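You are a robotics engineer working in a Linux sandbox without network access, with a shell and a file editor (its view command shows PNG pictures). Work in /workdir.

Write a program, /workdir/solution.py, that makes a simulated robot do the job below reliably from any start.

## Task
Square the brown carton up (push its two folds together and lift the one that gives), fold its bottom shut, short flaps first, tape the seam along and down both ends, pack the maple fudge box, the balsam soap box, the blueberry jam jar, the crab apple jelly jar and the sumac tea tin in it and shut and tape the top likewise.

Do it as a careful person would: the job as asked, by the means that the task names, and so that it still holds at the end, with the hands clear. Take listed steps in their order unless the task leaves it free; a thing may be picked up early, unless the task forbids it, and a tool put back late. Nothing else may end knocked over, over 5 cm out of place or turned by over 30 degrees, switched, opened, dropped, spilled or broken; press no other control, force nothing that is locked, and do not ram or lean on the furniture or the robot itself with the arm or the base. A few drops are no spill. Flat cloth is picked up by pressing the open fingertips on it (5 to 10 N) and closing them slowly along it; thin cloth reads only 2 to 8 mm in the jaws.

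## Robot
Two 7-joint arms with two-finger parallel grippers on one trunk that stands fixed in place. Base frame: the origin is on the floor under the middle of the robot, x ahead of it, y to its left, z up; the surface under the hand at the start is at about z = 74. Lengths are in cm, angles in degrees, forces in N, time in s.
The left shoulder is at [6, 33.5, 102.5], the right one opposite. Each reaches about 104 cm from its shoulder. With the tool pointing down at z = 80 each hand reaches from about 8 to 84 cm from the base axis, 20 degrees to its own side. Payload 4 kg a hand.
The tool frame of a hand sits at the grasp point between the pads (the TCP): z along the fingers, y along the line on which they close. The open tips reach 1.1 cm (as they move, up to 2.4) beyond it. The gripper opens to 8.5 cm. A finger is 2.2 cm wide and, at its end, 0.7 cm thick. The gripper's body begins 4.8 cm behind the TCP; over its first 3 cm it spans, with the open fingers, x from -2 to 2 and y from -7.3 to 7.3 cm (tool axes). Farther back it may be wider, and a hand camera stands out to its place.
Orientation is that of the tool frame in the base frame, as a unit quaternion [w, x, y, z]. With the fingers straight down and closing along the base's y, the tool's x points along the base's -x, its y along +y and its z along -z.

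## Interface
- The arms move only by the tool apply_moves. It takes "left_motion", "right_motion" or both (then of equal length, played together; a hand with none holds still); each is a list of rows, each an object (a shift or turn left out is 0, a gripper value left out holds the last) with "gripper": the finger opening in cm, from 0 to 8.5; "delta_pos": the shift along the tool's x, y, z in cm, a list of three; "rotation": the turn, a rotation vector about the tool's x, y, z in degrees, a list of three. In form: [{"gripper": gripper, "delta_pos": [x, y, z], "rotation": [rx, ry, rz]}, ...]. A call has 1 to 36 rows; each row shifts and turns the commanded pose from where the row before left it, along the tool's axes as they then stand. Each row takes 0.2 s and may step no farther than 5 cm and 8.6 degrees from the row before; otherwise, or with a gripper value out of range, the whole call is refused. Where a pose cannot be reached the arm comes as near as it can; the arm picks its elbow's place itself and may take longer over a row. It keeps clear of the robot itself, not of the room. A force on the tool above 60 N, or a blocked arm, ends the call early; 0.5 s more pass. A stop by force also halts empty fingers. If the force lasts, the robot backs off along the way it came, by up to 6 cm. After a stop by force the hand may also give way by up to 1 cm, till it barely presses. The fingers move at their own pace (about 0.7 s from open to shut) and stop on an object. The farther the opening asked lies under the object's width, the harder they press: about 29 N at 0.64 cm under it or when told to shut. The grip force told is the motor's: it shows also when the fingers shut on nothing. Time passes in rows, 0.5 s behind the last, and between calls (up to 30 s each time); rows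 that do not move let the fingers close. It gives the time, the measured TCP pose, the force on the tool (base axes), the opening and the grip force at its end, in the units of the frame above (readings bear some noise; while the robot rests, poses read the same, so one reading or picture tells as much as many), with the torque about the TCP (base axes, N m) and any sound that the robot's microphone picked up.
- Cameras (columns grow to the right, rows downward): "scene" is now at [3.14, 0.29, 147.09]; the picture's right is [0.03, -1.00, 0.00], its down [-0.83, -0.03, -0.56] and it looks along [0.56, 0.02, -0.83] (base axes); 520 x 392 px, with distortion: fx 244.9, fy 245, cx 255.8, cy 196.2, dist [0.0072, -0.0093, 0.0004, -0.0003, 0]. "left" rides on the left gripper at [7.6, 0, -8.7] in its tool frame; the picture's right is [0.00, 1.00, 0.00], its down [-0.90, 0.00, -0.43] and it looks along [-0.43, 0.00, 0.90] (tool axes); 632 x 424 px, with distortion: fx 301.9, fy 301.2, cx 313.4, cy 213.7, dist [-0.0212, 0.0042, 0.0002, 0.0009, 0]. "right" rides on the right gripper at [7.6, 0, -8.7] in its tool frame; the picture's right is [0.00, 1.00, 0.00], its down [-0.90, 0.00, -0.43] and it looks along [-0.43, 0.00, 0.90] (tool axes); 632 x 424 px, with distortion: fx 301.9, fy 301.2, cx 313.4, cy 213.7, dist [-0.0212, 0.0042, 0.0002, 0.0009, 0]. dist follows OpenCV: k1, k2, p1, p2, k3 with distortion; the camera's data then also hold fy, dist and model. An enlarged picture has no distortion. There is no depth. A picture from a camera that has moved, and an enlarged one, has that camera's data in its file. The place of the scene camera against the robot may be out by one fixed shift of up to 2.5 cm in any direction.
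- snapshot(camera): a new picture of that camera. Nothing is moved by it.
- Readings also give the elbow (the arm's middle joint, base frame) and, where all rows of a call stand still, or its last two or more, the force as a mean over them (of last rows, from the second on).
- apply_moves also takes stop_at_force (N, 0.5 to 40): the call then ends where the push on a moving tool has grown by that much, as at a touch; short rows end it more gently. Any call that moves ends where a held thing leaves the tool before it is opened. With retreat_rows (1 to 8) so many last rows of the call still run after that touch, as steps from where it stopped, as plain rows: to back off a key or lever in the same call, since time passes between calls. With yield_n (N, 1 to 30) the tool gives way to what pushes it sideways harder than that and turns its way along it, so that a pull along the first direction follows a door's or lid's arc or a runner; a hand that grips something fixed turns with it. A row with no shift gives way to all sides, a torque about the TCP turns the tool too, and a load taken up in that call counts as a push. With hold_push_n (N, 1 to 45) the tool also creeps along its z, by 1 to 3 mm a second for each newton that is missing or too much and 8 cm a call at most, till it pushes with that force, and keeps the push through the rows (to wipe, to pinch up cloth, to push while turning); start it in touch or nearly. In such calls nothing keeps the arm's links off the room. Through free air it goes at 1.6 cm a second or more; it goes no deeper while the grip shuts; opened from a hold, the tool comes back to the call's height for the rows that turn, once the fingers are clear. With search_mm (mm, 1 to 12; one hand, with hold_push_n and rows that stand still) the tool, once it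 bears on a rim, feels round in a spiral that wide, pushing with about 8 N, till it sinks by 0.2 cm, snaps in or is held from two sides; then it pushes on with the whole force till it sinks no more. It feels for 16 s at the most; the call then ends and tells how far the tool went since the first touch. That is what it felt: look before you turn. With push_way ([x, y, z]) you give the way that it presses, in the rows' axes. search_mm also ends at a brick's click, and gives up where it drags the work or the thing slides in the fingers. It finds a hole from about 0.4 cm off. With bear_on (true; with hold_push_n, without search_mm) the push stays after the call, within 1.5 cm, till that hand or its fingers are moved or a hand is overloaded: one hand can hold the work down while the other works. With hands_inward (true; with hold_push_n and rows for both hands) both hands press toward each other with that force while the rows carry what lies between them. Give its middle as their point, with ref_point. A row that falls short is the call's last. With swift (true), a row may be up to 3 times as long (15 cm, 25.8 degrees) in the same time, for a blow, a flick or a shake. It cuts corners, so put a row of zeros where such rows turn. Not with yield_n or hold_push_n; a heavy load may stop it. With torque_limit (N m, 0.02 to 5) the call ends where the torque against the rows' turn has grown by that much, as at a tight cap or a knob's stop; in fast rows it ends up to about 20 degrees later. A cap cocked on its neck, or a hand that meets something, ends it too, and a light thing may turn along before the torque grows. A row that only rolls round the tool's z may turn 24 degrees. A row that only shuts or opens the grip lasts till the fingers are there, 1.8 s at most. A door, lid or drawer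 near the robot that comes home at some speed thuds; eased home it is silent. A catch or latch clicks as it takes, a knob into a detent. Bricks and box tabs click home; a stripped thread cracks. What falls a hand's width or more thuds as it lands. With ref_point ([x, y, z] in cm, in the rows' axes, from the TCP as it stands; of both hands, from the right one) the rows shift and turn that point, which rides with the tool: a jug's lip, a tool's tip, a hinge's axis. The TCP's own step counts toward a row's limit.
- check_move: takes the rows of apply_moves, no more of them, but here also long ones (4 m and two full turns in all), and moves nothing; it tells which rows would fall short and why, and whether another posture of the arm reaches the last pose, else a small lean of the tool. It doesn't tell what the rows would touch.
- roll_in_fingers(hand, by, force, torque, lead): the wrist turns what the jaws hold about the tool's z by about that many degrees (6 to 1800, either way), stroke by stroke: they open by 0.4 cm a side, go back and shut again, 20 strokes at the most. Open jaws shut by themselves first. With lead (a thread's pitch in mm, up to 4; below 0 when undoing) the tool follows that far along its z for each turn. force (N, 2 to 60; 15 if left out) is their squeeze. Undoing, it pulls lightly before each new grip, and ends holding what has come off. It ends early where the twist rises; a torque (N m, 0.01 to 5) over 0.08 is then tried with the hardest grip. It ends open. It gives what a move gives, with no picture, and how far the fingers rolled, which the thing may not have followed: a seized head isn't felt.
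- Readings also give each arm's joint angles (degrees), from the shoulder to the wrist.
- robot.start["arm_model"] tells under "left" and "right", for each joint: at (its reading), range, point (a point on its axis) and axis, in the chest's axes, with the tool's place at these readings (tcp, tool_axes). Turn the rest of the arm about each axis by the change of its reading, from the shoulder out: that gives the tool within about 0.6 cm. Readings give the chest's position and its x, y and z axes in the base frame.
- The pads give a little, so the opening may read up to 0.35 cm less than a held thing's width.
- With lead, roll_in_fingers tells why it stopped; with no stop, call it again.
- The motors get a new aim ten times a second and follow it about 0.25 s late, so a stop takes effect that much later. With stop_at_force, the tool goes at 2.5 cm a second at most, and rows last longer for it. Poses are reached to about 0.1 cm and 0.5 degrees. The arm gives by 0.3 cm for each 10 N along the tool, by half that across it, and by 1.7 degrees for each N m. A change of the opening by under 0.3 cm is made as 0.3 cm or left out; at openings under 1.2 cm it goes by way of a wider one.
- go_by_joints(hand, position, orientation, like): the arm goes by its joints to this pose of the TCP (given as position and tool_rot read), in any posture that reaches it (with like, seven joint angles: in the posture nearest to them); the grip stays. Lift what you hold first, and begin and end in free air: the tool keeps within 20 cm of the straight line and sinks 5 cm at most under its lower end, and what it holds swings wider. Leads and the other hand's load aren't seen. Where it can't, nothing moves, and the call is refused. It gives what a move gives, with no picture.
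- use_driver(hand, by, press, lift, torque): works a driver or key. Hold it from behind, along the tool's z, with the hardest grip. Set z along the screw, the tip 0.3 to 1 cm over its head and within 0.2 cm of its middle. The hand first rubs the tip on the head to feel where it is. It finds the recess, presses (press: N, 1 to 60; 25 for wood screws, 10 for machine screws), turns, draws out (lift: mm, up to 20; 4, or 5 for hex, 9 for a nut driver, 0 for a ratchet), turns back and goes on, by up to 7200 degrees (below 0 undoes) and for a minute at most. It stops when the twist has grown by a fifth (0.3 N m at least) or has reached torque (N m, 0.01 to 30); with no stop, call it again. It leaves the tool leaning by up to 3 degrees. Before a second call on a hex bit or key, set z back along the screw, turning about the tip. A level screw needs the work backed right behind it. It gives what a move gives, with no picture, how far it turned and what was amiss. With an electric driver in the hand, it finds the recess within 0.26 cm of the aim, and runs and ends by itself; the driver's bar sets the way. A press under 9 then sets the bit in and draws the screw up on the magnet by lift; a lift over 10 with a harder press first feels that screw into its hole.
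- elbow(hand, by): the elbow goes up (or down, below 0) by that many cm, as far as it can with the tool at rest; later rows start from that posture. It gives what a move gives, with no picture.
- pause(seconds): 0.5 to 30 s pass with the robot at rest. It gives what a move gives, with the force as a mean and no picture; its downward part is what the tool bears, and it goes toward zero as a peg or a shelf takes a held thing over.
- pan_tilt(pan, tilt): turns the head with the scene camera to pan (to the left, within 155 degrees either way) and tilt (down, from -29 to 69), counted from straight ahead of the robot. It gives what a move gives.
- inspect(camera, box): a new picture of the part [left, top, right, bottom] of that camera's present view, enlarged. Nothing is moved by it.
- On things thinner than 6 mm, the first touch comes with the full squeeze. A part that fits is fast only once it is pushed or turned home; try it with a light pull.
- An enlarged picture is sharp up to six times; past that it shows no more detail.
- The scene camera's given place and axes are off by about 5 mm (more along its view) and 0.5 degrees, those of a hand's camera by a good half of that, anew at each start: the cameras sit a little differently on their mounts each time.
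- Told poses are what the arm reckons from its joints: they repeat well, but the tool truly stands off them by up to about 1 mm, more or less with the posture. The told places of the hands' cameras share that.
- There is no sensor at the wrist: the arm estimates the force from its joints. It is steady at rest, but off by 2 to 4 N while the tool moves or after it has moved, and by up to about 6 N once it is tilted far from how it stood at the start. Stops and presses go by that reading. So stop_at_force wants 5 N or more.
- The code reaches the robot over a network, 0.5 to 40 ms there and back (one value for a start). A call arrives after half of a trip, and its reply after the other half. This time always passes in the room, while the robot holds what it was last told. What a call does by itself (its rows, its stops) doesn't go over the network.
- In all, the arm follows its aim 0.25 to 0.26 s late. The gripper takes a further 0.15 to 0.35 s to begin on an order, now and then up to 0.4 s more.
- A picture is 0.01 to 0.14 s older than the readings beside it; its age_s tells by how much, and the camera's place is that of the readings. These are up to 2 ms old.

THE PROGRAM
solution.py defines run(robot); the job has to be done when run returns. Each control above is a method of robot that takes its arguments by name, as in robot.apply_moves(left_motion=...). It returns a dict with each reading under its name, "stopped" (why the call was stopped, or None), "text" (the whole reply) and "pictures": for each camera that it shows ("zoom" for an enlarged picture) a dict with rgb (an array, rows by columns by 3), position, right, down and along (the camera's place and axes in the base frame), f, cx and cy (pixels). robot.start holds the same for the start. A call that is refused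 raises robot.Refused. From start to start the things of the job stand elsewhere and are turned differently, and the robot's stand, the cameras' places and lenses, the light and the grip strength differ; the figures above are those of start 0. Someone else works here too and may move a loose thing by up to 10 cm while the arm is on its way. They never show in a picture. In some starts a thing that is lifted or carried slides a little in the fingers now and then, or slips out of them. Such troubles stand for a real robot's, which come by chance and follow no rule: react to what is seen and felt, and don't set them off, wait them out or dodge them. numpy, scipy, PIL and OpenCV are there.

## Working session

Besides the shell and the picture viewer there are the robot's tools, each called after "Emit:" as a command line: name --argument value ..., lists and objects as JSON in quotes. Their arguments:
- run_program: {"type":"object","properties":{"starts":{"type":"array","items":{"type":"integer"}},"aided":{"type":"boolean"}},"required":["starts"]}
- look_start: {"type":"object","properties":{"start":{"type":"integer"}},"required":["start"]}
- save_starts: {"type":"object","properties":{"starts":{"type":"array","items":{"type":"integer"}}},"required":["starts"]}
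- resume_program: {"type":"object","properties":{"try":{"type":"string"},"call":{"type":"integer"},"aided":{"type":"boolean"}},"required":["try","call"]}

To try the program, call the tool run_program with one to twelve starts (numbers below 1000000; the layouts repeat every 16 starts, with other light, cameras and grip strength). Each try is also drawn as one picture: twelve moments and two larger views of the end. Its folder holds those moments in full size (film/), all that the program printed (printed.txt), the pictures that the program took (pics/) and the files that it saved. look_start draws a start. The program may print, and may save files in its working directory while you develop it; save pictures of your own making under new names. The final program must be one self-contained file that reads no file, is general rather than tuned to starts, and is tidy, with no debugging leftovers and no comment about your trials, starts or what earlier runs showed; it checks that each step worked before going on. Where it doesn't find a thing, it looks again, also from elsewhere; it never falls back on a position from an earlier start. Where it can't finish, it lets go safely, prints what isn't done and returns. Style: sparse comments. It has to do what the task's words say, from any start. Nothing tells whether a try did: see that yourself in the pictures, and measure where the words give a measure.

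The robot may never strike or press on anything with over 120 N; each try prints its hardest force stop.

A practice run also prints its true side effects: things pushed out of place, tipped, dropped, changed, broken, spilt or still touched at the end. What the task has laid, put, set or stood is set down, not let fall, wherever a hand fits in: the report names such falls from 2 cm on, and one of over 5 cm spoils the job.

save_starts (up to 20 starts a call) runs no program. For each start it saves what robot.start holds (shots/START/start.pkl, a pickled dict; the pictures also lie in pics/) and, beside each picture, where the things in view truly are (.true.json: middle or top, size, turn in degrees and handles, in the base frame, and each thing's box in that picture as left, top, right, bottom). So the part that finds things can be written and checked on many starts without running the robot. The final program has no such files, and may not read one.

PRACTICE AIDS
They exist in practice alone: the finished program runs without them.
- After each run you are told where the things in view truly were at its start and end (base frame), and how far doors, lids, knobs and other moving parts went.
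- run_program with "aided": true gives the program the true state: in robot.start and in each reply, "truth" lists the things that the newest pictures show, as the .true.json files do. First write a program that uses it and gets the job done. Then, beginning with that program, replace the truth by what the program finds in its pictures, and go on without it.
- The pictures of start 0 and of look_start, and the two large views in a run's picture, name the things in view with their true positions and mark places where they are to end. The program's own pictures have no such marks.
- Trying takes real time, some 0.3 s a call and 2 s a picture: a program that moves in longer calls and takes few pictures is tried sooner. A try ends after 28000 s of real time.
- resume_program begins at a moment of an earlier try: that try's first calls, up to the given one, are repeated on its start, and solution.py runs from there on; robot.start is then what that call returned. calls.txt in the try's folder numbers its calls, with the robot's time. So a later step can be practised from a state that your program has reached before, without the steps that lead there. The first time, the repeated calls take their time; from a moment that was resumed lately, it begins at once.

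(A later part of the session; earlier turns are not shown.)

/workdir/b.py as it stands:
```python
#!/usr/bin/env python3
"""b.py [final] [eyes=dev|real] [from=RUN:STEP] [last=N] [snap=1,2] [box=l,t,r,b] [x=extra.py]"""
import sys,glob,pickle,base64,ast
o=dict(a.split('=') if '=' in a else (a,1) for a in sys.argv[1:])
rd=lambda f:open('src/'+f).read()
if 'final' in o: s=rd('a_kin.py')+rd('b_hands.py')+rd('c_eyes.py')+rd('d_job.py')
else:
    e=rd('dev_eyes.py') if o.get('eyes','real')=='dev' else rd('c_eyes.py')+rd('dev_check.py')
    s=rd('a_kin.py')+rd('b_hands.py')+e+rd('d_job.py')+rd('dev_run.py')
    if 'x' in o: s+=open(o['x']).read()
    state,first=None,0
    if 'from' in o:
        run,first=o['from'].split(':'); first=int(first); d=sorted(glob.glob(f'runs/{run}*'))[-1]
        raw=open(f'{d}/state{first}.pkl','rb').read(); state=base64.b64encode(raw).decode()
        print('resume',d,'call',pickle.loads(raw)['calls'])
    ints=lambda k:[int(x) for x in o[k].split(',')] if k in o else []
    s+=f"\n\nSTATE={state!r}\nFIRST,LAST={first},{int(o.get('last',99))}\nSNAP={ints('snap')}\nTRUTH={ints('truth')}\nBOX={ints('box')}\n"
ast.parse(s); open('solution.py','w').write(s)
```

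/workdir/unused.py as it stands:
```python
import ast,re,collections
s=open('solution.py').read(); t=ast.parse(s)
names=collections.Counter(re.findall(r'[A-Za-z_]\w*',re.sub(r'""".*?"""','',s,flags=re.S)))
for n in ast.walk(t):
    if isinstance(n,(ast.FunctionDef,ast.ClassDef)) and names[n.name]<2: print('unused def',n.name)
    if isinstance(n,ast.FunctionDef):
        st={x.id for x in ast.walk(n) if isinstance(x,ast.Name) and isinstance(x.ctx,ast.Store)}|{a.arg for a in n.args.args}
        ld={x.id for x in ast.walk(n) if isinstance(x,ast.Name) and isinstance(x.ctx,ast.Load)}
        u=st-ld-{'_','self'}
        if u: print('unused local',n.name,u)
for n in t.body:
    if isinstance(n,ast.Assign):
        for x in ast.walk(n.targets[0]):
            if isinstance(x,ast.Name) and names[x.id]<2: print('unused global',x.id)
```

View /workdir/v/m.png

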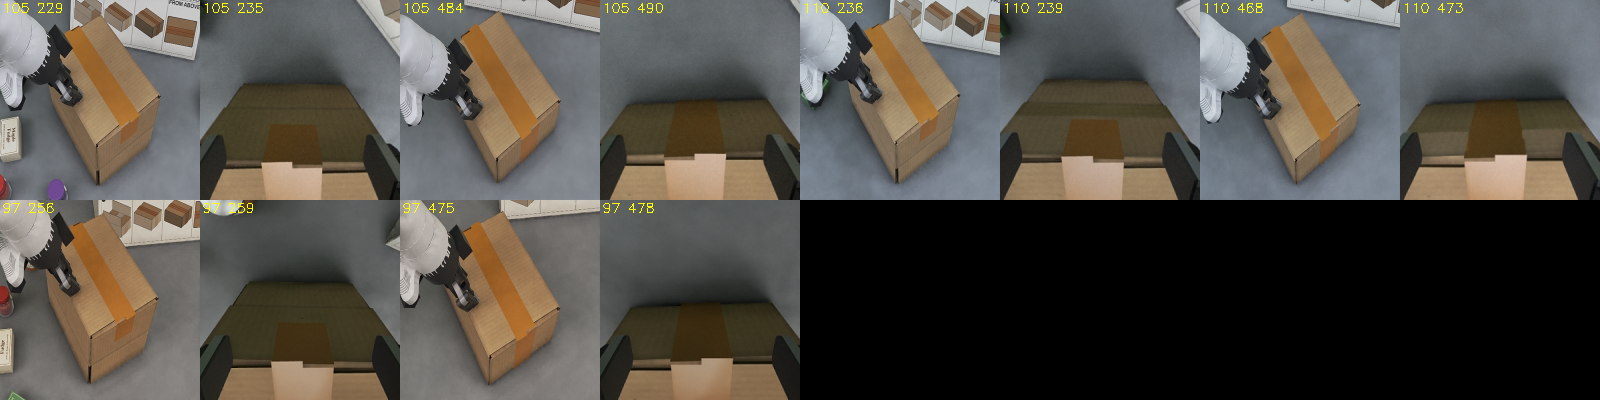

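```bash
cd /workdir && ./b.py final && rm -rf src_070 && cp -r src src_070 && awk 'length>120' solution.py; python3 unused.py; wc -l solution.py
```

```text
unused def run
1818 solution.py
```

Emit:
run_program --starts '[111,112,113,114,115,116,117,118,119,120,121,122]'

```text
start 111: the program ran to its end; ended at 863 s after 391 calls; force stops 0; side effects: none; picture: runs/073_start111/film.png
truly, at the start (base frame, cm): brown carton middle [47.8, -1.2, 74.2], turned -71.0 degrees; maple fudge box middle [52.3, 31.6, 75.7], turned 12.0 degrees; brown carton inside top [43.6, -2.6, 82.8], turned -71.0 degrees; balsam soap box middle [40.6, 25.9, 75.4], turned -176.0 degrees; blueberry jam jar middle [52.8, 18.3, 77.0], turned -142.0 degrees; crab apple jelly jar middle [35.6, 35.7, 77.0], turned 20.0 degrees; sumac tea tin middle [67.1, 14.2, 77.1], turned -160.0 degrees; brown carton back bottom flap middle [44.5, -20.3, 75.2], turned to 0.0 degrees (shut 90.0, open 0.0); brown carton back wall middle [53.3, -17.2, 75.2], turned to 178.0 degrees (shut 90.0, open 0.0); brown carton front bottom flap middle [39.0, -4.2, 74.2], turned to 0.0 degrees (shut 90.0, open 0.0); brown carton left bottom flap middle [38.2, -0.8, 74.9], turned to 0.0 degrees (shut 90.0, open 0.0); brown carton left wall middle [46.7, 2.1, 74.9], turned to 2.0 degrees (shut 90.0, open 0.0); brown carton back top flap middle [62.2, -14.2, 75.2], turned to 0.0 degrees (shut 90.0, open 0.0); brown carton front top flap middle [56.7, 1.9, 74.2], turned to 0.0 degrees (shut 90.0, open 0.0); brown carton left top flap middle [55.2, 5.1, 74.9], turned to 0.0 degrees (shut 90.0, open 0.0)
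truly, at the end (base frame, cm): brown carton middle [43.5, -0.3, 79.2], turned 22.0 degrees; maple fudge box middle [40.7, -10.7, 76.5], turned 22.0 degrees; balsam soap box middle [54.1, -5.4, 76.1], turned 21.0 degrees; blueberry jam jar middle [48.0, -7.8, 77.3], turned -150.0 degrees; crab apple jelly jar middle [48.2, -13.3, 77.3], turned 12.0 degrees; sumac tea tin middle [44.5, -3.6, 77.4], turned -78.0 degrees; red tape gun middle [59.2, -47.1, 76.9], turned 23.0 degrees; brown carton left top flap middle [39.8, -11.0, 83.9], turned to 90.0 degrees (shut 90.0, open 0.0); brown carton left wall middle [35.8, -12.8, 79.2], turned to 87.7 degrees (shut 90.0, open 0.0); brown carton back top flap middle [49.0, -12.1, 84.3], turned to 90.2 degrees (shut 90.0, open 0.0); brown carton back wall middle [50.7, -16.1, 79.2], turned to 92.3 degrees (shut 90.0, open 0.0); brown carton left bottom flap middle [39.8, -11.0, 74.5], turned to 89.7 degrees (shut 90.0, open 0.0)
truly, parts that move: brown carton back bottom flap turns from 90 (shut) to 0 (open) degrees: 0 at the start, -0.1 to 90.3 on the way, 90 at the end; brown carton back wall turns from 90 (shut) to 0 (open) degrees: 178 at the start, 90.8 to 178 on the way, 92.3 at the end; brown carton front bottom flap turns from 90 (shut) to 0 (open) degrees: 0 at the start, -3.7 to 90.3 on the way, 90 at the end; brown carton left bottom flap turns from 90 (shut) to 0 (open) degrees: 0 at the start, 0 to 133 on the way, 89.7 at the end; brown carton left wall turns from 90 (shut) to 0 (open) degrees: 2 at the start, 2 to 89.2 on the way, 87.7 at the end; brown carton back top flap turns from 90 (shut) to 0 (open) degrees: 0 at the start, -0.9 to 90.3 on the way, 90.2 at the end; brown carton front top flap turns from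 90 (shut) to 0 (open) degrees: 0 at the start, -0.5 to 90.3 on the way, 90.2 at the end; brown carton left top flap turns from 90 (shut) to 0 (open) degrees: 0 at the start, 0 to 130.5 on the way, 90 at the end
Once more: the carton slipped from the hands.
The carton is packed and taped.

start 112: the program ran to its end; ended at 1041 s after 465 calls; force stops 0; side effects: none; picture: runs/073_start112/film.png
truly, at the start (base frame, cm): brown carton middle [59.2, -20.5, 74.2], turned -68.0 degrees; maple fudge box middle [45.0, 24.1, 75.7], turned 29.0 degrees; brown carton inside top [55.1, -22.2, 82.8], turned -68.0 degrees; balsam soap box middle [66.3, 4.1, 75.4], turned 119.0 degrees; blueberry jam jar middle [51.6, 7.7, 77.0], turned -66.0 degrees; crab apple jelly jar middle [38.9, 12.8, 77.0], turned 104.0 degrees; sumac tea tin middle [40.7, 0.3, 77.1], turned -105.0 degrees; brown carton left bottom flap middle [49.6, -20.6, 74.9], turned to 0.0 degrees (shut 90.0, open 0.0); brown carton front bottom flap middle [50.5, -24.0, 74.2], turned to 0.0 degrees (shut 90.0, open 0.0); brown carton left wall middle [57.9, -17.2, 74.9], turned to 2.0 degrees (shut 90.0, open 0.0); brown carton back bottom flap middle [56.8, -39.8, 75.2], turned to 0.0 degrees (shut 90.0, open 0.0); brown carton back wall middle [65.5, -36.3, 75.2], turned to 178.0 degrees (shut 90.0, open 0.0); brown carton left top flap middle [66.3, -13.9, 74.9], turned to 0.0 degrees (shut 90.0, open 0.0); brown carton front top flap middle [67.9, -17.0, 74.2], turned to 0.0 degrees (shut 90.0, open 0.0); brown carton back top flap middle [74.3, -32.8, 75.2], turned to 0.0 degrees (shut 90.0, open 0.0); red tape gun middle [61.5, -58.7, 76.9], turned 22.0 degrees
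truly, at the end (base frame, cm): brown carton middle [44.7, -0.9, 79.2], turned 20.0 degrees; maple fudge box middle [41.4, -11.2, 76.5], turned 20.0 degrees; balsam soap box middle [55.3, -6.1, 76.1], turned 20.0 degrees; blueberry jam jar middle [48.9, -8.3, 77.4], turned -16.0 degrees; crab apple jelly jar middle [49.0, -14.2, 77.3], turned 123.0 degrees; sumac tea tin middle [45.5, -4.2, 77.4], turned -69.0 degrees; brown carton left top flap middle [40.7, -11.5, 83.9], turned to 90.0 degrees (shut 90.0, open 0.0); brown carton left wall middle [36.7, -13.1, 79.2], turned to 87.7 degrees (shut 90.0, open 0.0); brown carton back top flap middle [49.9, -12.8, 84.3], turned to 90.1 degrees (shut 90.0, open 0.0); brown carton back wall middle [51.4, -16.9, 79.2], turned to 92.3 degrees (shut 90.0, open 0.0); red tape gun middle [61.2, -59.0, 76.9], turned 22.0 degrees; brown carton left bottom flap middle [40.7, -11.5, 74.5], turned to 89.7 degrees (shut 90.0, open 0.0)
truly, parts that move: brown carton left bottom flap turns from 90 (shut) to 0 (open) degrees: 0 at the start, 0 to 135.9 on the way, 89.7 at the end; brown carton front bottom flap turns from 90 (shut) to 0 (open) degrees: 0 at the start, -2.6 to 90.3 on the way, 90 at the end; brown carton left wall turns from 90 (shut) to 0 (open) degrees: 2 at the start, 2 to 92.1 on the way, 87.7 at the end; brown carton back bottom flap turns from 90 (shut) to 0 (open) degrees: 0 at the start, 0 to 90.3 on the way, 90 at the end; brown carton back wall turns from 90 (shut) to 0 (open) degrees: 178 at the start, 87.9 to 178 on the way, 92.3 at the end; brown carton left top flap turns from 90 (shut) to 0 (open) degrees: 0 at the start, 0 to 130.8 on the way, 90 at the end; brown carton front top flap turns from 90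 (shut) to 0 (open) degrees: 0 at the start, -0.5 to 90.3 on the way, 90.2 at the end; brown carton back top flap turns from 90 (shut) to 0 (open) degrees: 0 at the start, -0.9 to 90.3 on the way, 90.1 at the end
Once more: the carton slipped from the hands.
The carton is packed and taped.

start 113: the program ran to its end; ended at 1025 s after 461 calls; force stops 0; side effects: none; picture: runs/073_start113/film.png
truly, at the start (base frame, cm): brown carton middle [37.0, -24.5, 74.2], turned -90.0 degrees; maple fudge box middle [46.1, -1.5, 75.7], turned -1.0 degrees; brown carton inside top [32.5, -24.5, 82.8], turned -90.0 degrees; balsam soap box middle [27.5, 14.9, 75.4], turned 148.0 degrees; blueberry jam jar middle [20.6, -5.4, 77.0], turned -84.0 degrees; crab apple jelly jar middle [31.6, -7.5, 77.0], turned 72.0 degrees; sumac tea tin middle [53.8, -10.6, 77.1], turned -91.0 degrees; brown carton back top flap middle [46.4, -41.5, 75.2], turned to 0.0 degrees (shut 90.0, open 0.0); brown carton back wall middle [37.0, -41.5, 75.2], turned to 178.0 degrees (shut 90.0, open 0.0); brown carton back bottom flap middle [27.6, -41.5, 75.2], turned to 0.0 degrees (shut 90.0, open 0.0); brown carton left wall middle [37.0, -21.0, 74.9], turned to 2.0 degrees (shut 90.0, open 0.0); brown carton left top flap middle [46.0, -21.0, 74.9], turned to 0.0 degrees (shut 90.0, open 0.0); red tape gun middle [38.8, -67.8, 76.9], turned 5.0 degrees; brown carton left bottom flap middle [28.0, -21.0, 74.9], turned to 0.0 degrees (shut 90.0, open 0.0); brown carton front top flap middle [46.4, -24.5, 74.2], turned to 0.0 degrees (shut 90.0, open 0.0); brown carton front bottom flap middle [27.6, -24.5, 74.2], turned to 0.0 degrees (shut 90.0, open 0.0)
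truly, at the end (base frame, cm): brown carton middle [43.0, 0.6, 79.2], turned 23.0 degrees; maple fudge box middle [40.5, -9.9, 76.5], turned 23.0 degrees; balsam soap box middle [54.2, -4.3, 76.1], turned 23.0 degrees; blueberry jam jar middle [48.0, -7.2, 77.3], turned -151.0 degrees; crab apple jelly jar middle [48.4, -12.5, 77.3], turned -57.0 degrees; sumac tea tin middle [44.1, -2.9, 77.4], turned 114.0 degrees; red tape gun middle [38.5, -67.7, 76.9], turned 4.0 degrees; brown carton left top flap middle [39.3, -10.2, 83.9], turned to 89.9 degrees (shut 90.0, open 0.0); brown carton left wall middle [35.4, -12.0, 79.2], turned to 87.7 degrees (shut 90.0, open 0.0); brown carton back top flap middle [48.7, -11.2, 84.3], turned to 90.1 degrees (shut 90.0, open 0.0); brown carton back wall middle [50.3, -15.2, 79.2], turned to 92.3 degrees (shut 90.0, open 0.0)
truly, parts that move: brown carton back top flap turns from 90 (shut) to 0 (open) degrees: 0 at the start, -0.3 to 90.3 on the way, 90.1 at the end; brown carton back wall turns from 90 (shut) to 0 (open) degrees: 178 at the start, 88.5 to 178 on the way, 92.3 at the end; brown carton back bottom flap turns from 90 (shut) to 0 (open) degrees: 0 at the start, 0 to 90.3 on the way, 90 at the end; brown carton left wall turns from 90 (shut) to 0 (open) degrees: 2 at the start, 2 to 91.5 on the way, 87.7 at the end; brown carton left top flap turns from 90 (shut) to 0 (open) degrees: 0 at the start, 0 to 128.7 on the way, 89.9 at the end; brown carton left bottom flap turns from 90 (shut) to 0 (open) degrees: 0 at the start, 0 to 138.3 on the way, 89.7 at the end; brown carton front top flap turns from 90 (shut) to 0 (open) degrees: 0 at the start, -0.2 to 90.3 on the way, 90.2 at the end; brown carton front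 bottom flap turns from 90 (shut) to 0 (open) degrees: 0 at the start, -2.7 to 90.3 on the way, 90 at the end
The carton is packed and taped.

start 114: the program ran to its end; ended at 883 s after 400 calls; force stops 0; side effects: none; picture: runs/073_start114/film.png
truly, at the start (base frame, cm): brown carton middle [52.0, -4.5, 74.2], turned -90.0 degrees; maple fudge box middle [53.7, 31.5, 75.7], turned -145.0 degrees; brown carton inside top [47.5, -4.5, 82.8], turned -90.0 degrees; balsam soap box middle [61.5, 12.7, 75.4], turned 171.0 degrees; blueberry jam jar middle [43.8, 32.8, 77.0], turned -3.0 degrees; crab apple jelly jar middle [42.2, 18.6, 77.0], turned 61.0 degrees; sumac tea tin middle [72.5, 20.4, 77.1], turned 93.0 degrees; brown carton front bottom flap middle [42.6, -4.5, 74.2], turned to 0.0 degrees (shut 90.0, open 0.0); brown carton left bottom flap middle [43.0, -1.0, 74.9], turned to 0.0 degrees (shut 90.0, open 0.0); brown carton left wall middle [52.0, -1.0, 74.9], turned to 2.0 degrees (shut 90.0, open 0.0); brown carton back bottom flap middle [42.6, -21.5, 75.2], turned to 0.0 degrees (shut 90.0, open 0.0); brown carton back wall middle [52.0, -21.5, 75.2], turned to 178.0 degrees (shut 90.0, open 0.0); brown carton left top flap middle [61.0, -1.0, 74.9], turned to 0.0 degrees (shut 90.0, open 0.0); brown carton front top flap middle [61.4, -4.5, 74.2], turned to 0.0 degrees (shut 90.0, open 0.0); brown carton back top flap middle [61.4, -21.5, 75.2], turned to 0.0 degrees (shut 90.0, open 0.0)
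truly, at the end (base frame, cm): brown carton middle [45.9, -1.2, 79.2], turned 19.0 degrees; maple fudge box middle [41.9, -11.5, 76.5], turned 18.0 degrees; balsam soap box middle [56.5, -6.8, 76.1], turned 19.0 degrees; blueberry jam jar middle [50.0, -8.9, 77.4], turned -44.0 degrees; crab apple jelly jar middle [49.9, -14.5, 77.3], turned 49.0 degrees; sumac tea tin middle [46.3, -4.4, 77.4], turned 171.0 degrees; red tape gun middle [53.8, -48.1, 76.9], turned 5.0 degrees; brown carton left top flap middle [41.5, -11.7, 83.9], turned to 90.0 degrees (shut 90.0, open 0.0); brown carton left wall middle [37.4, -13.3, 79.2], turned to 87.7 degrees (shut 90.0, open 0.0); brown carton back top flap middle [50.7, -13.4, 84.3], turned to 90.1 degrees (shut 90.0, open 0.0); brown carton back wall middle [52.1, -17.5, 79.2], turned to 92.3 degrees (shut 90.0, open 0.0); brown carton left bottom flap middle [41.5, -11.7, 74.5], turned to 89.7 degrees (shut 90.0, open 0.0)
truly, parts that move: brown carton front bottom flap turns from 90 (shut) to 0 (open) degrees: 0 at the start, -1.6 to 90.3 on the way, 90 at the end; brown carton left bottom flap turns from 90 (shut) to 0 (open) degrees: 0 at the start, 0 to 134.5 on the way, 89.7 at the end; brown carton left wall turns from 90 (shut) to 0 (open) degrees: 2 at the start, 2 to 91 on the way, 87.7 at the end; brown carton back bottom flap turns from 90 (shut) to 0 (open) degrees: 0 at the start, -0.3 to 90.3 on the way, 90 at the end; brown carton back wall turns from 90 (shut) to 0 (open) degrees: 178 at the start, 89 to 178 on the way, 92.3 at the end; brown carton left top flap turns from 90 (shut) to 0 (open) degrees: 0 at the start, 0 to 130.7 on the way, 90 at the end; brown carton front top flap turns from 90 (shut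) to 0 (open) degrees: 0 at the start, -0.5 to 90.3 on the way, 90.2 at the end; brown carton back top flap turns from 90 (shut) to 0 (open) degrees: 0 at the start, -0.1 to 90.3 on the way, 90.1 at the end
The carton is packed and taped.

start 115: the program ran to its end; ended at 978 s after 437 calls; force stops 0; side effects: none; picture: runs/073_start115/film.png
truly, at the start (base frame, cm): brown carton middle [42.2, -8.8, 74.2], turned -82.0 degrees; maple fudge box middle [35.2, 29.4, 75.7], turned -59.0 degrees; brown carton inside top [37.8, -9.4, 82.8], turned -82.0 degrees; balsam soap box middle [60.0, 11.5, 75.4], turned -168.0 degrees; blueberry jam jar middle [24.1, 19.0, 77.0], turned -79.0 degrees; crab apple jelly jar middle [47.2, 17.9, 77.0], turned 51.0 degrees; sumac tea tin middle [34.3, 16.7, 77.1], turned -160.0 degrees; brown carton back top flap middle [53.8, -24.4, 75.2], turned to 0.0 degrees (shut 90.0, open 0.0); brown carton back wall middle [44.5, -25.6, 75.2], turned to 178.0 degrees (shut 90.0, open 0.0); brown carton front top flap middle [51.5, -7.5, 74.2], turned to 0.0 degrees (shut 90.0, open 0.0); brown carton left top flap middle [50.7, -4.1, 74.9], turned to 0.0 degrees (shut 90.0, open 0.0); brown carton left wall middle [41.8, -5.3, 74.9], turned to 2.0 degrees (shut 90.0, open 0.0); brown carton back bottom flap middle [35.2, -26.9, 75.2], turned to 0.0 degrees (shut 90.0, open 0.0); brown carton front bottom flap middle [32.9, -10.0, 74.2], turned to 0.0 degrees (shut 90.0, open 0.0); carton leaflet middle [80.1, -13.8, 87.3], turned -94.0 degrees; brown carton left bottom flap middle [32.9, -6.5, 74.9], turned to 0.0 degrees (shut 90.0, open 0.0)
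truly, at the end (base frame, cm): brown carton middle [43.4, -0.3, 79.2], turned 22.0 degrees; maple fudge box middle [40.5, -10.9, 76.5], turned 22.0 degrees; balsam soap box middle [54.1, -5.4, 76.1], turned -158.0 degrees; blueberry jam jar middle [48.1, -7.8, 77.3], turned -117.0 degrees; crab apple jelly jar middle [48.3, -13.4, 77.3], turned 71.0 degrees; sumac tea tin middle [44.1, -3.6, 77.4], turned -138.0 degrees; red tape gun middle [48.1, -51.0, 76.9], turned -8.0 degrees; brown carton left top flap middle [39.5, -11.0, 83.9], turned to 89.9 degrees (shut 90.0, open 0.0); brown carton left wall middle [35.6, -12.8, 79.2], turned to 87.7 degrees (shut 90.0, open 0.0); brown carton back top flap middle [48.8, -12.1, 84.3], turned to 90.1 degrees (shut 90.0, open 0.0); brown carton back wall middle [50.4, -16.1, 79.2], turned to 92.3 degrees (shut 90.0, open 0.0); brown carton left bottom flap middle [39.5, -11.0, 74.5], turned to 89.7 degrees (shut 90.0, open 0.0)
truly, parts that move: brown carton back top flap turns from 90 (shut) to 0 (open) degrees: 0 at the start, -0.1 to 90.3 on the way, 90.1 at the end; brown carton back wall turns from 90 (shut) to 0 (open) degrees: 178 at the start, 87.3 to 178 on the way, 92.3 at the end; brown carton front top flap turns from 90 (shut) to 0 (open) degrees: 0 at the start, -0.7 to 90.3 on the way, 90.2 at the end; brown carton left top flap turns from 90 (shut) to 0 (open) degrees: 0 at the start, 0 to 130.6 on the way, 89.9 at the end; brown carton left wall turns from 90 (shut) to 0 (open) degrees: 2 at the start, 2 to 92.7 on the way, 87.7 at the end; brown carton back bottom flap turns from 90 (shut) to 0 (open) degrees: 0 at the start, -0.1 to 90.3 on the way, 90 at the end; brown carton front bottom flap turns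 from 90 (shut) to 0 (open) degrees: 0 at the start, -2.7 to 90.3 on the way, 90 at the end; brown carton left bottom flap turns from 90 (shut) to 0 (open) degrees: 0 at the start, 0 to 133.8 on the way, 89.7 at the end
Once more: the tape gun slipped out.
The carton is packed and taped.

start 116: the program ran to its end; ended at 979 s after 442 calls; force stops 0; side effects: none; picture: runs/073_start116/film.png
truly, at the start (base frame, cm): brown carton middle [38.1, -19.8, 74.2], turned -96.0 degrees; maple fudge box middle [46.0, 13.7, 75.7], turned -22.0 degrees; brown carton inside top [33.7, -19.3, 82.8], turned -96.0 degrees; balsam soap box middle [57.5, 1.7, 75.4], turned -158.0 degrees; blueberry jam jar middle [35.3, 0.0, 77.0], turned 162.0 degrees; crab apple jelly jar middle [34.8, 19.5, 77.0], turned -158.0 degrees; sumac tea tin middle [43.9, -0.2, 77.1], turned -43.0 degrees; brown carton back top flap middle [45.8, -37.6, 75.2], turned to 0.0 degrees (shut 90.0, open 0.0); brown carton back wall middle [36.5, -36.7, 75.2], turned to 178.0 degrees (shut 90.0, open 0.0); brown carton front top flap middle [47.5, -20.7, 74.2], turned to 0.0 degrees (shut 90.0, open 0.0); brown carton left top flap middle [47.4, -17.2, 74.9], turned to 0.0 degrees (shut 90.0, open 0.0); brown carton back bottom flap middle [27.1, -35.8, 75.2], turned to 0.0 degrees (shut 90.0, open 0.0); brown carton left wall middle [38.5, -16.3, 74.9], turned to 2.0 degrees (shut 90.0, open 0.0); brown carton front bottom flap middle [28.8, -18.9, 74.2], turned to 0.0 degrees (shut 90.0, open 0.0); brown carton left bottom flap middle [29.5, -15.4, 74.9], turned to 0.0 degrees (shut 90.0, open 0.0); red tape gun middle [47.8, -60.0, 76.9], turned 13.0 degrees
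truly, at the end (base frame, cm): brown carton middle [43.4, -0.2, 79.2], turned 22.0 degrees; maple fudge box middle [40.6, -10.6, 76.5], turned 22.0 degrees; balsam soap box middle [54.2, -5.3, 76.1], turned -158.0 degrees; blueberry jam jar middle [47.9, -7.8, 77.3], turned -176.0 degrees; crab apple jelly jar middle [48.1, -13.4, 77.3], turned -136.0 degrees; sumac tea tin middle [44.1, -3.6, 77.4], turned 69.0 degrees; red tape gun middle [47.7, -60.1, 76.9], turned 12.0 degrees; brown carton left top flap middle [39.6, -10.9, 83.9], turned to 90.0 degrees (shut 90.0, open 0.0); brown carton left wall middle [35.7, -12.7, 79.2], turned to 87.7 degrees (shut 90.0, open 0.0); brown carton back top flap middle [48.9, -12.1, 84.3], turned to 90.2 degrees (shut 90.0, open 0.0); brown carton back wall middle [50.5, -16.1, 79.2], turned to 92.3 degrees (shut 90.0, open 0.0); brown carton left bottom flap middle [39.6, -10.9, 74.5], turned to 89.7 degrees (shut 90.0, open 0.0)
truly, parts that move: brown carton back top flap turns from 90 (shut) to 0 (open) degrees: 0 at the start, -0.4 to 90.3 on the way, 90.2 at the end; brown carton back wall turns from 90 (shut) to 0 (open) degrees: 178 at the start, 86.6 to 178 on the way, 92.3 at the end; brown carton front top flap turns from 90 (shut) to 0 (open) degrees: 0 at the start, -0.5 to 90.3 on the way, 90.2 at the end; brown carton left top flap turns from 90 (shut) to 0 (open) degrees: 0 at the start, 0 to 130.5 on the way, 90 at the end; brown carton back bottom flap turns from 90 (shut) to 0 (open) degrees: 0 at the start, -1.3 to 90.3 on the way, 90 at the end; brown carton left wall turns from 90 (shut) to 0 (open) degrees: 2 at the start, 2 to 93.4 on the way, 87.7 at the end; brown carton front bottom flap turns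 from 90 (shut) to 0 (open) degrees: 0 at the start, -3.2 to 90.3 on the way, 90 at the end; brown carton left bottom flap turns from 90 (shut) to 0 (open) degrees: 0 at the start, 0 to 137.1 on the way, 89.7 at the end
The carton is packed and taped.

start 117: the program ran to its end; ended at 918 s after 417 calls; force stops 0; side effects: none; picture: runs/073_start117/film.png
truly, at the start (base frame, cm): brown carton middle [41.7, -10.0, 74.2], turned -83.0 degrees; maple fudge box middle [57.3, 29.2, 75.7], turned 145.0 degrees; brown carton inside top [37.3, -10.5, 82.8], turned -83.0 degrees; balsam soap box middle [64.9, -1.4, 75.4], turned -159.0 degrees; blueberry jam jar middle [41.0, 12.5, 77.0], turned 54.0 degrees; crab apple jelly jar middle [36.1, 25.8, 77.0], turned -113.0 degrees; sumac tea tin middle [57.5, 17.1, 77.1], turned -21.0 degrees; brown carton back wall middle [43.7, -26.8, 75.2], turned to 178.0 degrees (shut 90.0, open 0.0); brown carton left wall middle [41.3, -6.5, 74.9], turned to 2.0 degrees (shut 90.0, open 0.0); brown carton front top flap middle [51.1, -8.9, 74.2], turned to 0.0 degrees (shut 90.0, open 0.0); brown carton left top flap middle [50.3, -5.4, 74.9], turned to 0.0 degrees (shut 90.0, open 0.0); brown carton back top flap middle [53.0, -25.8, 75.2], turned to 0.0 degrees (shut 90.0, open 0.0); brown carton front bottom flap middle [32.4, -11.1, 74.2], turned to 0.0 degrees (shut 90.0, open 0.0); brown carton left bottom flap middle [32.4, -7.5, 74.9], turned to 0.0 degrees (shut 90.0, open 0.0); brown carton back bottom flap middle [34.4, -27.9, 75.2], turned to 0.0 degrees (shut 90.0, open 0.0)
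truly, at the end (base frame, cm): brown carton middle [45.7, -1.6, 79.2], turned 19.0 degrees; maple fudge box middle [42.0, -11.9, 76.5], turned -161.0 degrees; balsam soap box middle [56.3, -7.0, 76.1], turned -161.0 degrees; blueberry jam jar middle [49.8, -9.1, 77.3], turned 44.0 degrees; crab apple jelly jar middle [49.8, -14.9, 77.3], turned 90.0 degrees; sumac tea tin middle [46.1, -4.8, 77.4], turned 178.0 degrees; red tape gun middle [57.4, -48.3, 76.9], turned -10.0 degrees; brown carton left top flap middle [41.4, -12.1, 83.9], turned to 89.9 degrees (shut 90.0, open 0.0); brown carton left wall middle [37.4, -13.7, 79.2], turned to 87.7 degrees (shut 90.0, open 0.0); brown carton back top flap middle [50.6, -13.6, 84.3], turned to 90.2 degrees (shut 90.0, open 0.0); brown carton back wall middle [52.1, -17.7, 79.2], turned to 92.3 degrees (shut 90.0, open 0.0); brown carton left bottom flap middle [41.4, -12.1, 74.5], turned to 89.7 degrees (shut 90.0, open 0.0)
truly, parts that move: brown carton back wall turns from 90 (shut) to 0 (open) degrees: 178 at the start, 89.6 to 178 on the way, 92.3 at the end; brown carton left wall turns from 90 (shut) to 0 (open) degrees: 2 at the start, 2 to 90.4 on the way, 87.7 at the end; brown carton front top flap turns from 90 (shut) to 0 (open) degrees: 0 at the start, -0.8 to 90.3 on the way, 90.2 at the end; brown carton left top flap turns from 90 (shut) to 0 (open) degrees: 0 at the start, 0 to 130.4 on the way, 89.9 at the end; brown carton back top flap turns from 90 (shut) to 0 (open) degrees: 0 at the start, -0.4 to 90.3 on the way, 90.2 at the end; brown carton front bottom flap turns from 90 (shut) to 0 (open) degrees: 0 at the start, -2.9 to 90.3 on the way, 90 at the end; brown carton left bottom flap turns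 from 90 (shut) to 0 (open) degrees: 0 at the start, 0 to 133.4 on the way, 89.7 at the end; brown carton back bottom flap turns from 90 (shut) to 0 (open) degrees: 0 at the start, -0.1 to 90.3 on the way, 90 at the end
Once more: the carton slipped from the hands.
The carton is packed and taped.

start 118: the program ran to its end; ended at 951 s after 435 calls; force stops 0; side effects: none; picture: runs/073_start118/film.png
truly, at the start (base frame, cm): brown carton middle [52.0, -3.5, 74.2], turned -109.0 degrees; maple fudge box middle [45.2, 27.0, 75.7], turned 107.0 degrees; brown carton inside top [47.8, -2.1, 82.8], turned -109.0 degrees; balsam soap box middle [57.8, 15.6, 75.4], turned 133.0 degrees; blueberry jam jar middle [47.3, 15.2, 77.0], turned 153.0 degrees; crab apple jelly jar middle [37.6, 32.0, 77.0], turned -179.0 degrees; sumac tea tin middle [58.0, 25.9, 77.1], turned 27.0 degrees; brown carton front bottom flap middle [43.1, -0.5, 74.2], turned to 0.0 degrees (shut 90.0, open 0.0); brown carton left bottom flap middle [44.6, 2.7, 74.9], turned to 0.0 degrees (shut 90.0, open 0.0); brown carton left wall middle [53.2, -0.2, 74.9], turned to 2.0 degrees (shut 90.0, open 0.0); brown carton back bottom flap middle [37.7, -16.6, 75.2], turned to 0.0 degrees (shut 90.0, open 0.0); brown carton back wall middle [46.6, -19.6, 75.2], turned to 178.0 degrees (shut 90.0, open 0.0); brown carton left top flap middle [61.7, -3.0, 74.9], turned to 0.0 degrees (shut 90.0, open 0.0); brown carton front top flap middle [60.9, -6.5, 74.2], turned to 0.0 degrees (shut 90.0, open 0.0); brown carton back top flap middle [55.5, -22.6, 75.2], turned to 0.0 degrees (shut 90.0, open 0.0); carton leaflet middle [81.8, -14.8, 87.3], turned -81.0 degrees
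truly, at the end (base frame, cm): brown carton middle [43.5, -0.1, 79.2], turned 22.0 degrees; maple fudge box middle [40.3, -10.4, 76.5], turned 21.0 degrees; balsam soap box middle [54.0, -5.1, 76.1], turned -158.0 degrees; blueberry jam jar middle [47.7, -7.6, 77.3], turned 174.0 degrees; crab apple jelly jar middle [47.9, -13.0, 77.3], turned 174.0 degrees; sumac tea tin middle [44.4, -3.5, 77.4], turned 108.0 degrees; red tape gun middle [49.2, -51.0, 76.9], turned 6.0 degrees; brown carton left top flap middle [39.7, -10.8, 83.9], turned to 89.9 degrees (shut 90.0, open 0.0); brown carton left wall middle [35.7, -12.6, 79.2], turned to 87.7 degrees (shut 90.0, open 0.0); brown carton back top flap middle [49.0, -12.0, 84.3], turned to 90.1 degrees (shut 90.0, open 0.0); brown carton back wall middle [50.6, -16.0, 79.2], turned to 92.3 degrees (shut 90.0, open 0.0); brown carton left bottom flap middle [39.7, -10.8, 74.5], turned to 89.7 degrees (shut 90.0, open 0.0)
truly, parts that move: brown carton front bottom flap turns from 90 (shut) to 0 (open) degrees: 0 at the start, -1.5 to 90.3 on the way, 90 at the end; brown carton left bottom flap turns from 90 (shut) to 0 (open) degrees: 0 at the start, 0 to 136.5 on the way, 89.7 at the end; brown carton left wall turns from 90 (shut) to 0 (open) degrees: 2 at the start, 2 to 90.2 on the way, 87.7 at the end; brown carton back bottom flap turns from 90 (shut) to 0 (open) degrees: 0 at the start, -0.3 to 90.3 on the way, 90 at the end; brown carton back wall turns from 90 (shut) to 0 (open) degrees: 178 at the start, 89.8 to 178 on the way, 92.3 at the end; brown carton left top flap turns from 90 (shut) to 0 (open) degrees: 0 at the start, 0 to 130.7 on the way, 89.9 at the end; brown carton front top flap turns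 from 90 (shut) to 0 (open) degrees: 0 at the start, -0.6 to 90.3 on the way, 90.2 at the end; brown carton back top flap turns from 90 (shut) to 0 (open) degrees: 0 at the start, -0.3 to 90.3 on the way, 90.1 at the end
The carton is packed and taped.

start 119: the program ran to its end; ended at 917 s after 401 calls; force stops 0; side effects: none; picture: runs/073_start119/film.png
truly, at the start (base frame, cm): brown carton middle [42.0, -9.5, 74.2], turned -90.0 degrees; maple fudge box middle [49.1, 7.8, 75.7], turned -24.0 degrees; brown carton inside top [37.5, -9.5, 82.8], turned -90.0 degrees; balsam soap box middle [48.7, 28.8, 75.4], turned -76.0 degrees; blueberry jam jar middle [61.5, 16.0, 77.0], turned -51.0 degrees; crab apple jelly jar middle [28.8, 28.1, 77.0], turned 13.0 degrees; sumac tea tin middle [28.4, 7.9, 77.1], turned -94.0 degrees; brown carton back wall middle [42.0, -26.5, 75.2], turned to 178.0 degrees (shut 90.0, open 0.0); brown carton back top flap middle [51.4, -26.5, 75.2], turned to 0.0 degrees (shut 90.0, open 0.0); brown carton left wall middle [42.0, -6.0, 74.9], turned to 2.0 degrees (shut 90.0, open 0.0); brown carton back bottom flap middle [32.6, -26.5, 75.2], turned to 0.0 degrees (shut 90.0, open 0.0); brown carton front top flap middle [51.4, -9.5, 74.2], turned to 0.0 degrees (shut 90.0, open 0.0); brown carton front bottom flap middle [32.6, -9.5, 74.2], turned to 0.0 degrees (shut 90.0, open 0.0); brown carton left top flap middle [51.0, -6.0, 74.9], turned to 0.0 degrees (shut 90.0, open 0.0); brown carton left bottom flap middle [33.0, -6.0, 74.9], turned to 0.0 degrees (shut 90.0, open 0.0)
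truly, at the end (base frame, cm): brown carton middle [43.9, -0.1, 79.2], turned 22.0 degrees; maple fudge box middle [40.6, -10.8, 76.5], turned 22.0 degrees; balsam soap box middle [54.5, -5.3, 76.1], turned -158.0 degrees; blueberry jam jar middle [48.3, -7.6, 77.3], turned -29.0 degrees; crab apple jelly jar middle [48.4, -13.6, 77.3], turned -148.0 degrees; sumac tea tin middle [44.3, -3.4, 77.4], turned -42.0 degrees; red tape gun middle [43.7, -52.8, 76.9], turned 6.0 degrees; brown carton left top flap middle [40.0, -10.8, 83.9], turned to 89.9 degrees (shut 90.0, open 0.0); brown carton left wall middle [36.0, -12.6, 79.2], turned to 87.7 degrees (shut 90.0, open 0.0); brown carton back top flap middle [49.3, -12.0, 84.3], turned to 90.1 degrees (shut 90.0, open 0.0); brown carton back wall middle [50.9, -16.0, 79.2], turned to 92.3 degrees (shut 90.0, open 0.0); brown carton left bottom flap middle [40.0, -10.8, 74.5], turned to 89.7 degrees (shut 90.0, open 0.0)
truly, parts that move: brown carton back wall turns from 90 (shut) to 0 (open) degrees: 178 at the start, 87 to 178 on the way, 92.3 at the end; brown carton back top flap turns from 90 (shut) to 0 (open) degrees: 0 at the start, -0.6 to 90.3 on the way, 90.1 at the end; brown carton left wall turns from 90 (shut) to 0 (open) degrees: 2 at the start, 2 to 93 on the way, 87.7 at the end; brown carton back bottom flap turns from 90 (shut) to 0 (open) degrees: 0 at the start, -0.3 to 90.3 on the way, 90 at the end; brown carton front top flap turns from 90 (shut) to 0 (open) degrees: 0 at the start, -0.5 to 90.3 on the way, 90.2 at the end; brown carton front bottom flap turns from 90 (shut) to 0 (open) degrees: 0 at the start, -3 to 90.3 on the way, 90 at the end; brown carton left top flap turns from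 90 (shut) to 0 (open) degrees: 0 at the start, 0 to 130.7 on the way, 89.9 at the end; brown carton left bottom flap turns from 90 (shut) to 0 (open) degrees: 0 at the start, 0 to 132.8 on the way, 89.7 at the end
Once more: the carton slipped from the hands.
The carton is packed and taped.

start 120: the program ran to its end; ended at 1039 s after 480 calls; force stops 0; side effects: none; picture: runs/073_start120/film.png
truly, at the start (base frame, cm): maple fudge box middle [51.1, 15.9, 75.7], turned -129.0 degrees; brown carton inside top [29.8, -13.0, 82.8], turned -80.0 degrees; balsam soap box middle [60.6, 2.6, 75.4], turned -82.0 degrees; blueberry jam jar middle [34.1, 8.7, 77.0], turned -43.0 degrees; crab apple jelly jar middle [24.6, 14.5, 77.0], turned 13.0 degrees; sumac tea tin middle [52.1, -1.5, 77.1], turned 65.0 degrees; brown carton back top flap middle [46.4, -27.3, 75.2], turned to 0.0 degrees (shut 90.0, open 0.0); brown carton back wall middle [37.2, -28.9, 75.2], turned to 178.0 degrees (shut 90.0, open 0.0); brown carton front top flap middle [43.4, -10.5, 74.2], turned to 0.0 degrees (shut 90.0, open 0.0); brown carton left top flap middle [42.4, -7.1, 74.9], turned to 0.0 degrees (shut 90.0, open 0.0); brown carton left wall middle [33.6, -8.7, 74.9], turned to 2.0 degrees (shut 90.0, open 0.0); carton leaflet middle [77.3, -35.6, 87.3], turned -96.0 degrees; brown carton back bottom flap middle [27.9, -30.6, 75.2], turned to 0.0 degrees (shut 90.0, open 0.0); brown carton front bottom flap middle [25.0, -13.8, 74.2], turned to 0.0 degrees (shut 90.0, open 0.0); brown carton left bottom flap middle [24.7, -10.3, 74.9], turned to 0.0 degrees (shut 90.0, open 0.0)
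truly, at the end (base frame, cm): brown carton middle [43.6, 0.0, 79.2], turned 22.0 degrees; maple fudge box middle [40.7, -10.6, 76.5], turned -158.0 degrees; balsam soap box middle [54.1, -5.2, 76.1], turned -159.0 degrees; blueberry jam jar middle [48.0, -7.7, 77.3], turned 12.0 degrees; crab apple jelly jar middle [48.4, -13.1, 77.3], turned -114.0 degrees; sumac tea tin middle [44.2, -3.6, 77.4], turned -92.0 degrees; red tape gun middle [37.1, -61.7, 76.9], turned 3.0 degrees; brown carton left top flap middle [39.8, -10.8, 83.9], turned to 89.9 degrees (shut 90.0, open 0.0); brown carton left wall middle [35.8, -12.5, 79.2], turned to 87.7 degrees (shut 90.0, open 0.0); brown carton back top flap middle [49.1, -11.9, 84.3], turned to 90.1 degrees (shut 90.0, open 0.0); brown carton back wall middle [50.7, -15.9, 79.2], turned to 92.3 degrees (shut 90.0, open 0.0); brown carton left bottom flap middle [39.8, -10.8, 74.5], turned to 89.7 degrees (shut 90.0, open 0.0)
truly, parts that move: brown carton back top flap turns from 90 (shut) to 0 (open) degrees: 0 at the start, -0.4 to 90.3 on the way, 90.1 at the end; brown carton back wall turns from 90 (shut) to 0 (open) degrees: 178 at the start, 88.2 to 178 on the way, 92.3 at the end; brown carton front top flap turns from 90 (shut) to 0 (open) degrees: 0 at the start, -0.3 to 90.3 on the way, 90.2 at the end; brown carton left top flap turns from 90 (shut) to 0 (open) degrees: 0 at the start, 0 to 130.6 on the way, 89.9 at the end; brown carton left wall turns from 90 (shut) to 0 (open) degrees: 2 at the start, 2 to 91.8 on the way, 87.7 at the end; brown carton back bottom flap turns from 90 (shut) to 0 (open) degrees: 0 at the start, -0.1 to 90.3 on the way, 90 at the end; brown carton front bottom flap turns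 from 90 (shut) to 0 (open) degrees: 0 at the start, -2.5 to 90.3 on the way, 90 at the end; brown carton left bottom flap turns from 90 (shut) to 0 (open) degrees: 0 at the start, 0 to 134.2 on the way, 89.7 at the end
Once more: the tape gun slipped out.
The carton is packed and taped.

start 121: the program ran to its end; ended at 459 s after 198 calls; force stops 0; side effects: none; picture: runs/073_start121/film.png
truly, at the start (base frame, cm): brown carton middle [45.2, -6.0, 74.2], turned -97.0 degrees; maple fudge box middle [39.0, 21.6, 75.7], turned -175.0 degrees; brown carton inside top [40.7, -5.4, 82.8], turned -97.0 degrees; balsam soap box middle [46.8, 12.6, 75.4], turned -97.0 degrees; blueberry jam jar middle [25.6, 8.4, 77.0], turned 78.0 degrees; crab apple jelly jar middle [28.0, 23.1, 77.0], turned -141.0 degrees; sumac tea tin middle [58.6, 10.9, 77.1], turned -121.0 degrees; brown carton left wall middle [45.6, -2.5, 74.9], turned to 2.0 degrees (shut 90.0, open 0.0); brown carton back wall middle [43.2, -22.8, 75.2], turned to 178.0 degrees (shut 90.0, open 0.0); brown carton front bottom flap middle [35.8, -4.9, 74.2], turned to 0.0 degrees (shut 90.0, open 0.0); brown carton left bottom flap middle [36.6, -1.4, 74.9], turned to 0.0 degrees (shut 90.0, open 0.0); brown carton left top flap middle [54.5, -3.5, 74.9], turned to 0.0 degrees (shut 90.0, open 0.0); brown carton front top flap middle [54.5, -7.1, 74.2], turned to 0.0 degrees (shut 90.0, open 0.0); brown carton back bottom flap middle [33.9, -21.7, 75.2], turned to 0.0 degrees (shut 90.0, open 0.0); brown carton back top flap middle [52.5, -23.9, 75.2], turned to 0.0 degrees (shut 90.0, open 0.0); carton leaflet middle [71.6, -18.0, 87.3], turned -106.0 degrees
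truly, at the end (base frame, cm): brown carton middle [38.3, 3.3, 87.6], turned -140.0 degrees; maple fudge box middle [39.0, 21.6, 75.7], turned -175.0 degrees; brown carton inside top [43.9, -3.4, 92.1], turned -140.0 degrees; balsam soap box middle [52.1, 24.1, 75.4], turned -97.0 degrees; blueberry jam jar middle [25.1, 12.0, 77.0], turned 78.0 degrees; crab apple jelly jar middle [28.0, 23.1, 77.0], turned -141.0 degrees; sumac tea tin middle [61.2, 16.1, 77.1], turned -120.0 degrees; red tape gun middle [38.5, -41.9, 76.9], turned 9.0 degrees; brown carton right wall middle [34.3, -11.4, 87.6], turned to 87.8 degrees (shut 90.0, open 0.0); brown carton right bottom flap middle [37.7, -8.7, 92.3], turned to 90.0 degrees (shut 90.0, open 0.0); brown carton back wall middle [49.0, -10.4, 87.6], turned to 92.2 degrees (shut 90.0, open 0.0); brown carton back bottom flap middle [46.2, -7.1, 92.7], turned to 90.2 degrees (shut 90.0, open 0.0); brown carton right top flap middle [34.3, -11.4, 78.7], turned to -0.0 degrees (shut 90.0, open 0.0)
truly, parts that move: brown carton left wall turns from 90 (shut) to 0 (open) degrees: 2 at the start, 2 to 90.2 on the way, 87.8 at the end; brown carton back wall turns from 90 (shut) to 0 (open) degrees: 178 at the start, 89.8 to 178 on the way, 92.2 at the end; brown carton front bottom flap turns from 90 (shut) to 0 (open) degrees: 0 at the start, -3.5 to 90.3 on the way, 90.2 at the end; brown carton left bottom flap turns from 90 (shut) to 0 (open) degrees: 0 at the start, 0 to 134.7 on the way, 90 at the end; brown carton left top flap turns from 90 (shut) to 0 (open) degrees: 0 at the start, 0 to 0 on the way, 0 at the end; brown carton front top flap turns from 90 (shut) to 0 (open) degrees: 0 at the start, -0.7 to 8.2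 on the way, 1.2 at the end; brown carton back bottom flap turns from 90 (shut) to 0 (open) degrees: 0 at the start, -0.2 to 90.3 on the way, 90.2 at the end; brown carton back top flap turns from 90 (shut) to 0 (open) degrees: 0 at the start, 0 to 1.6 on the way, 1.6 at the end
Stopped while taping the bottom: the tape gun is held up: out of reach.
Not done: taping the bottom, turning the carton over, packing, shutting the top, taping the top.

start 122: the program ran to its end; ended at 953 s after 435 calls; force stops 0; side effects: none; picture: runs/073_start122/film.png
truly, at the start (base frame, cm): brown carton middle [52.0, -19.5, 74.2], turned -90.0 degrees; maple fudge box middle [45.8, 15.6, 75.7], turned 119.0 degrees; brown carton inside top [47.5, -19.5, 82.8], turned -90.0 degrees; balsam soap box middle [62.2, 8.2, 75.4], turned -139.0 degrees; blueberry jam jar middle [40.0, -1.2, 77.0], turned -109.0 degrees; crab apple jelly jar middle [72.4, 4.5, 77.0], turned 136.0 degrees; sumac tea tin middle [52.9, -4.4, 77.1], turned -91.0 degrees; brown carton back bottom flap middle [42.6, -36.5, 75.2], turned to 0.0 degrees (shut 90.0, open 0.0); brown carton back wall middle [52.0, -36.5, 75.2], turned to 178.0 degrees (shut 90.0, open 0.0); brown carton front bottom flap middle [42.6, -19.5, 74.2], turned to 0.0 degrees (shut 90.0, open 0.0); brown carton left bottom flap middle [43.0, -16.0, 74.9], turned to 0.0 degrees (shut 90.0, open 0.0); brown carton left wall middle [52.0, -16.0, 74.9], turned to 2.0 degrees (shut 90.0, open 0.0); brown carton back top flap middle [61.4, -36.5, 75.2], turned to 0.0 degrees (shut 90.0, open 0.0); brown carton front top flap middle [61.4, -19.5, 74.2], turned to 0.0 degrees (shut 90.0, open 0.0); brown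 carton left top flap middle [61.0, -16.0, 74.9], turned to 0.0 degrees (shut 90.0, open 0.0); red tape gun middle [53.8, -62.8, 76.9], turned 5.0 degrees
truly, at the end (base frame, cm): brown carton middle [45.3, -1.5, 79.2], turned 19.0 degrees; maple fudge box middle [42.0, -11.9, 76.5], turned -161.0 degrees; balsam soap box middle [55.9, -7.1, 76.1], turned -161.0 degrees; blueberry jam jar middle [49.6, -9.2, 77.3], turned -60.0 degrees; crab apple jelly jar middle [49.4, -14.7, 77.3], turned 138.0 degrees; sumac tea tin middle [46.2, -4.9, 77.4], turned -42.0 degrees; red tape gun middle [53.8, -62.8, 76.9], turned 5.0 degrees; brown carton left top flap middle [41.0, -12.0, 83.9], turned to 90.0 degrees (shut 90.0, open 0.0); brown carton left wall middle [37.0, -13.6, 79.2], turned to 87.7 degrees (shut 90.0, open 0.0); brown carton back top flap middle [50.3, -13.5, 84.3], turned to 90.1 degrees (shut 90.0, open 0.0); brown carton back wall middle [51.7, -17.6, 79.2], turned to 92.3 degrees (shut 90.0, open 0.0); brown carton left bottom flap middle [41.0, -12.0, 74.5], turned to 89.7 degrees (shut 90.0, open 0.0)
truly, parts that move: brown carton back bottom flap turns from 90 (shut) to 0 (open) degrees: 0 at the start, 0 to 90.3 on the way, 90 at the end; brown carton back wall turns from 90 (shut) to 0 (open) degrees: 178 at the start, 88.1 to 178 on the way, 92.3 at the end; brown carton front bottom flap turns from 90 (shut) to 0 (open) degrees: 0 at the start, -2.6 to 90.3 on the way, 90 at the end; brown carton left bottom flap turns from 90 (shut) to 0 (open) degrees: 0 at the start, 0 to 134.7 on the way, 89.7 at the end; brown carton left wall turns from 90 (shut) to 0 (open) degrees: 2 at the start, 2 to 91.9 on the way, 87.7 at the end; brown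 carton back top flap turns from 90 (shut) to 0 (open) degrees: 0 at the start, -0.5 to 90.3 on the way, 90.1 at the end; brown carton front top flap turns from 90 (shut) to 0 (open) degrees: 0 at the start, -0.9 to 90.3 on the way, 90.2 at the end; brown carton left top flap turns from 90 (shut) to 0 (open) degrees: 0 at the start, 0 to 130.6 on the way, 90 at the end
The carton is packed and taped.
```

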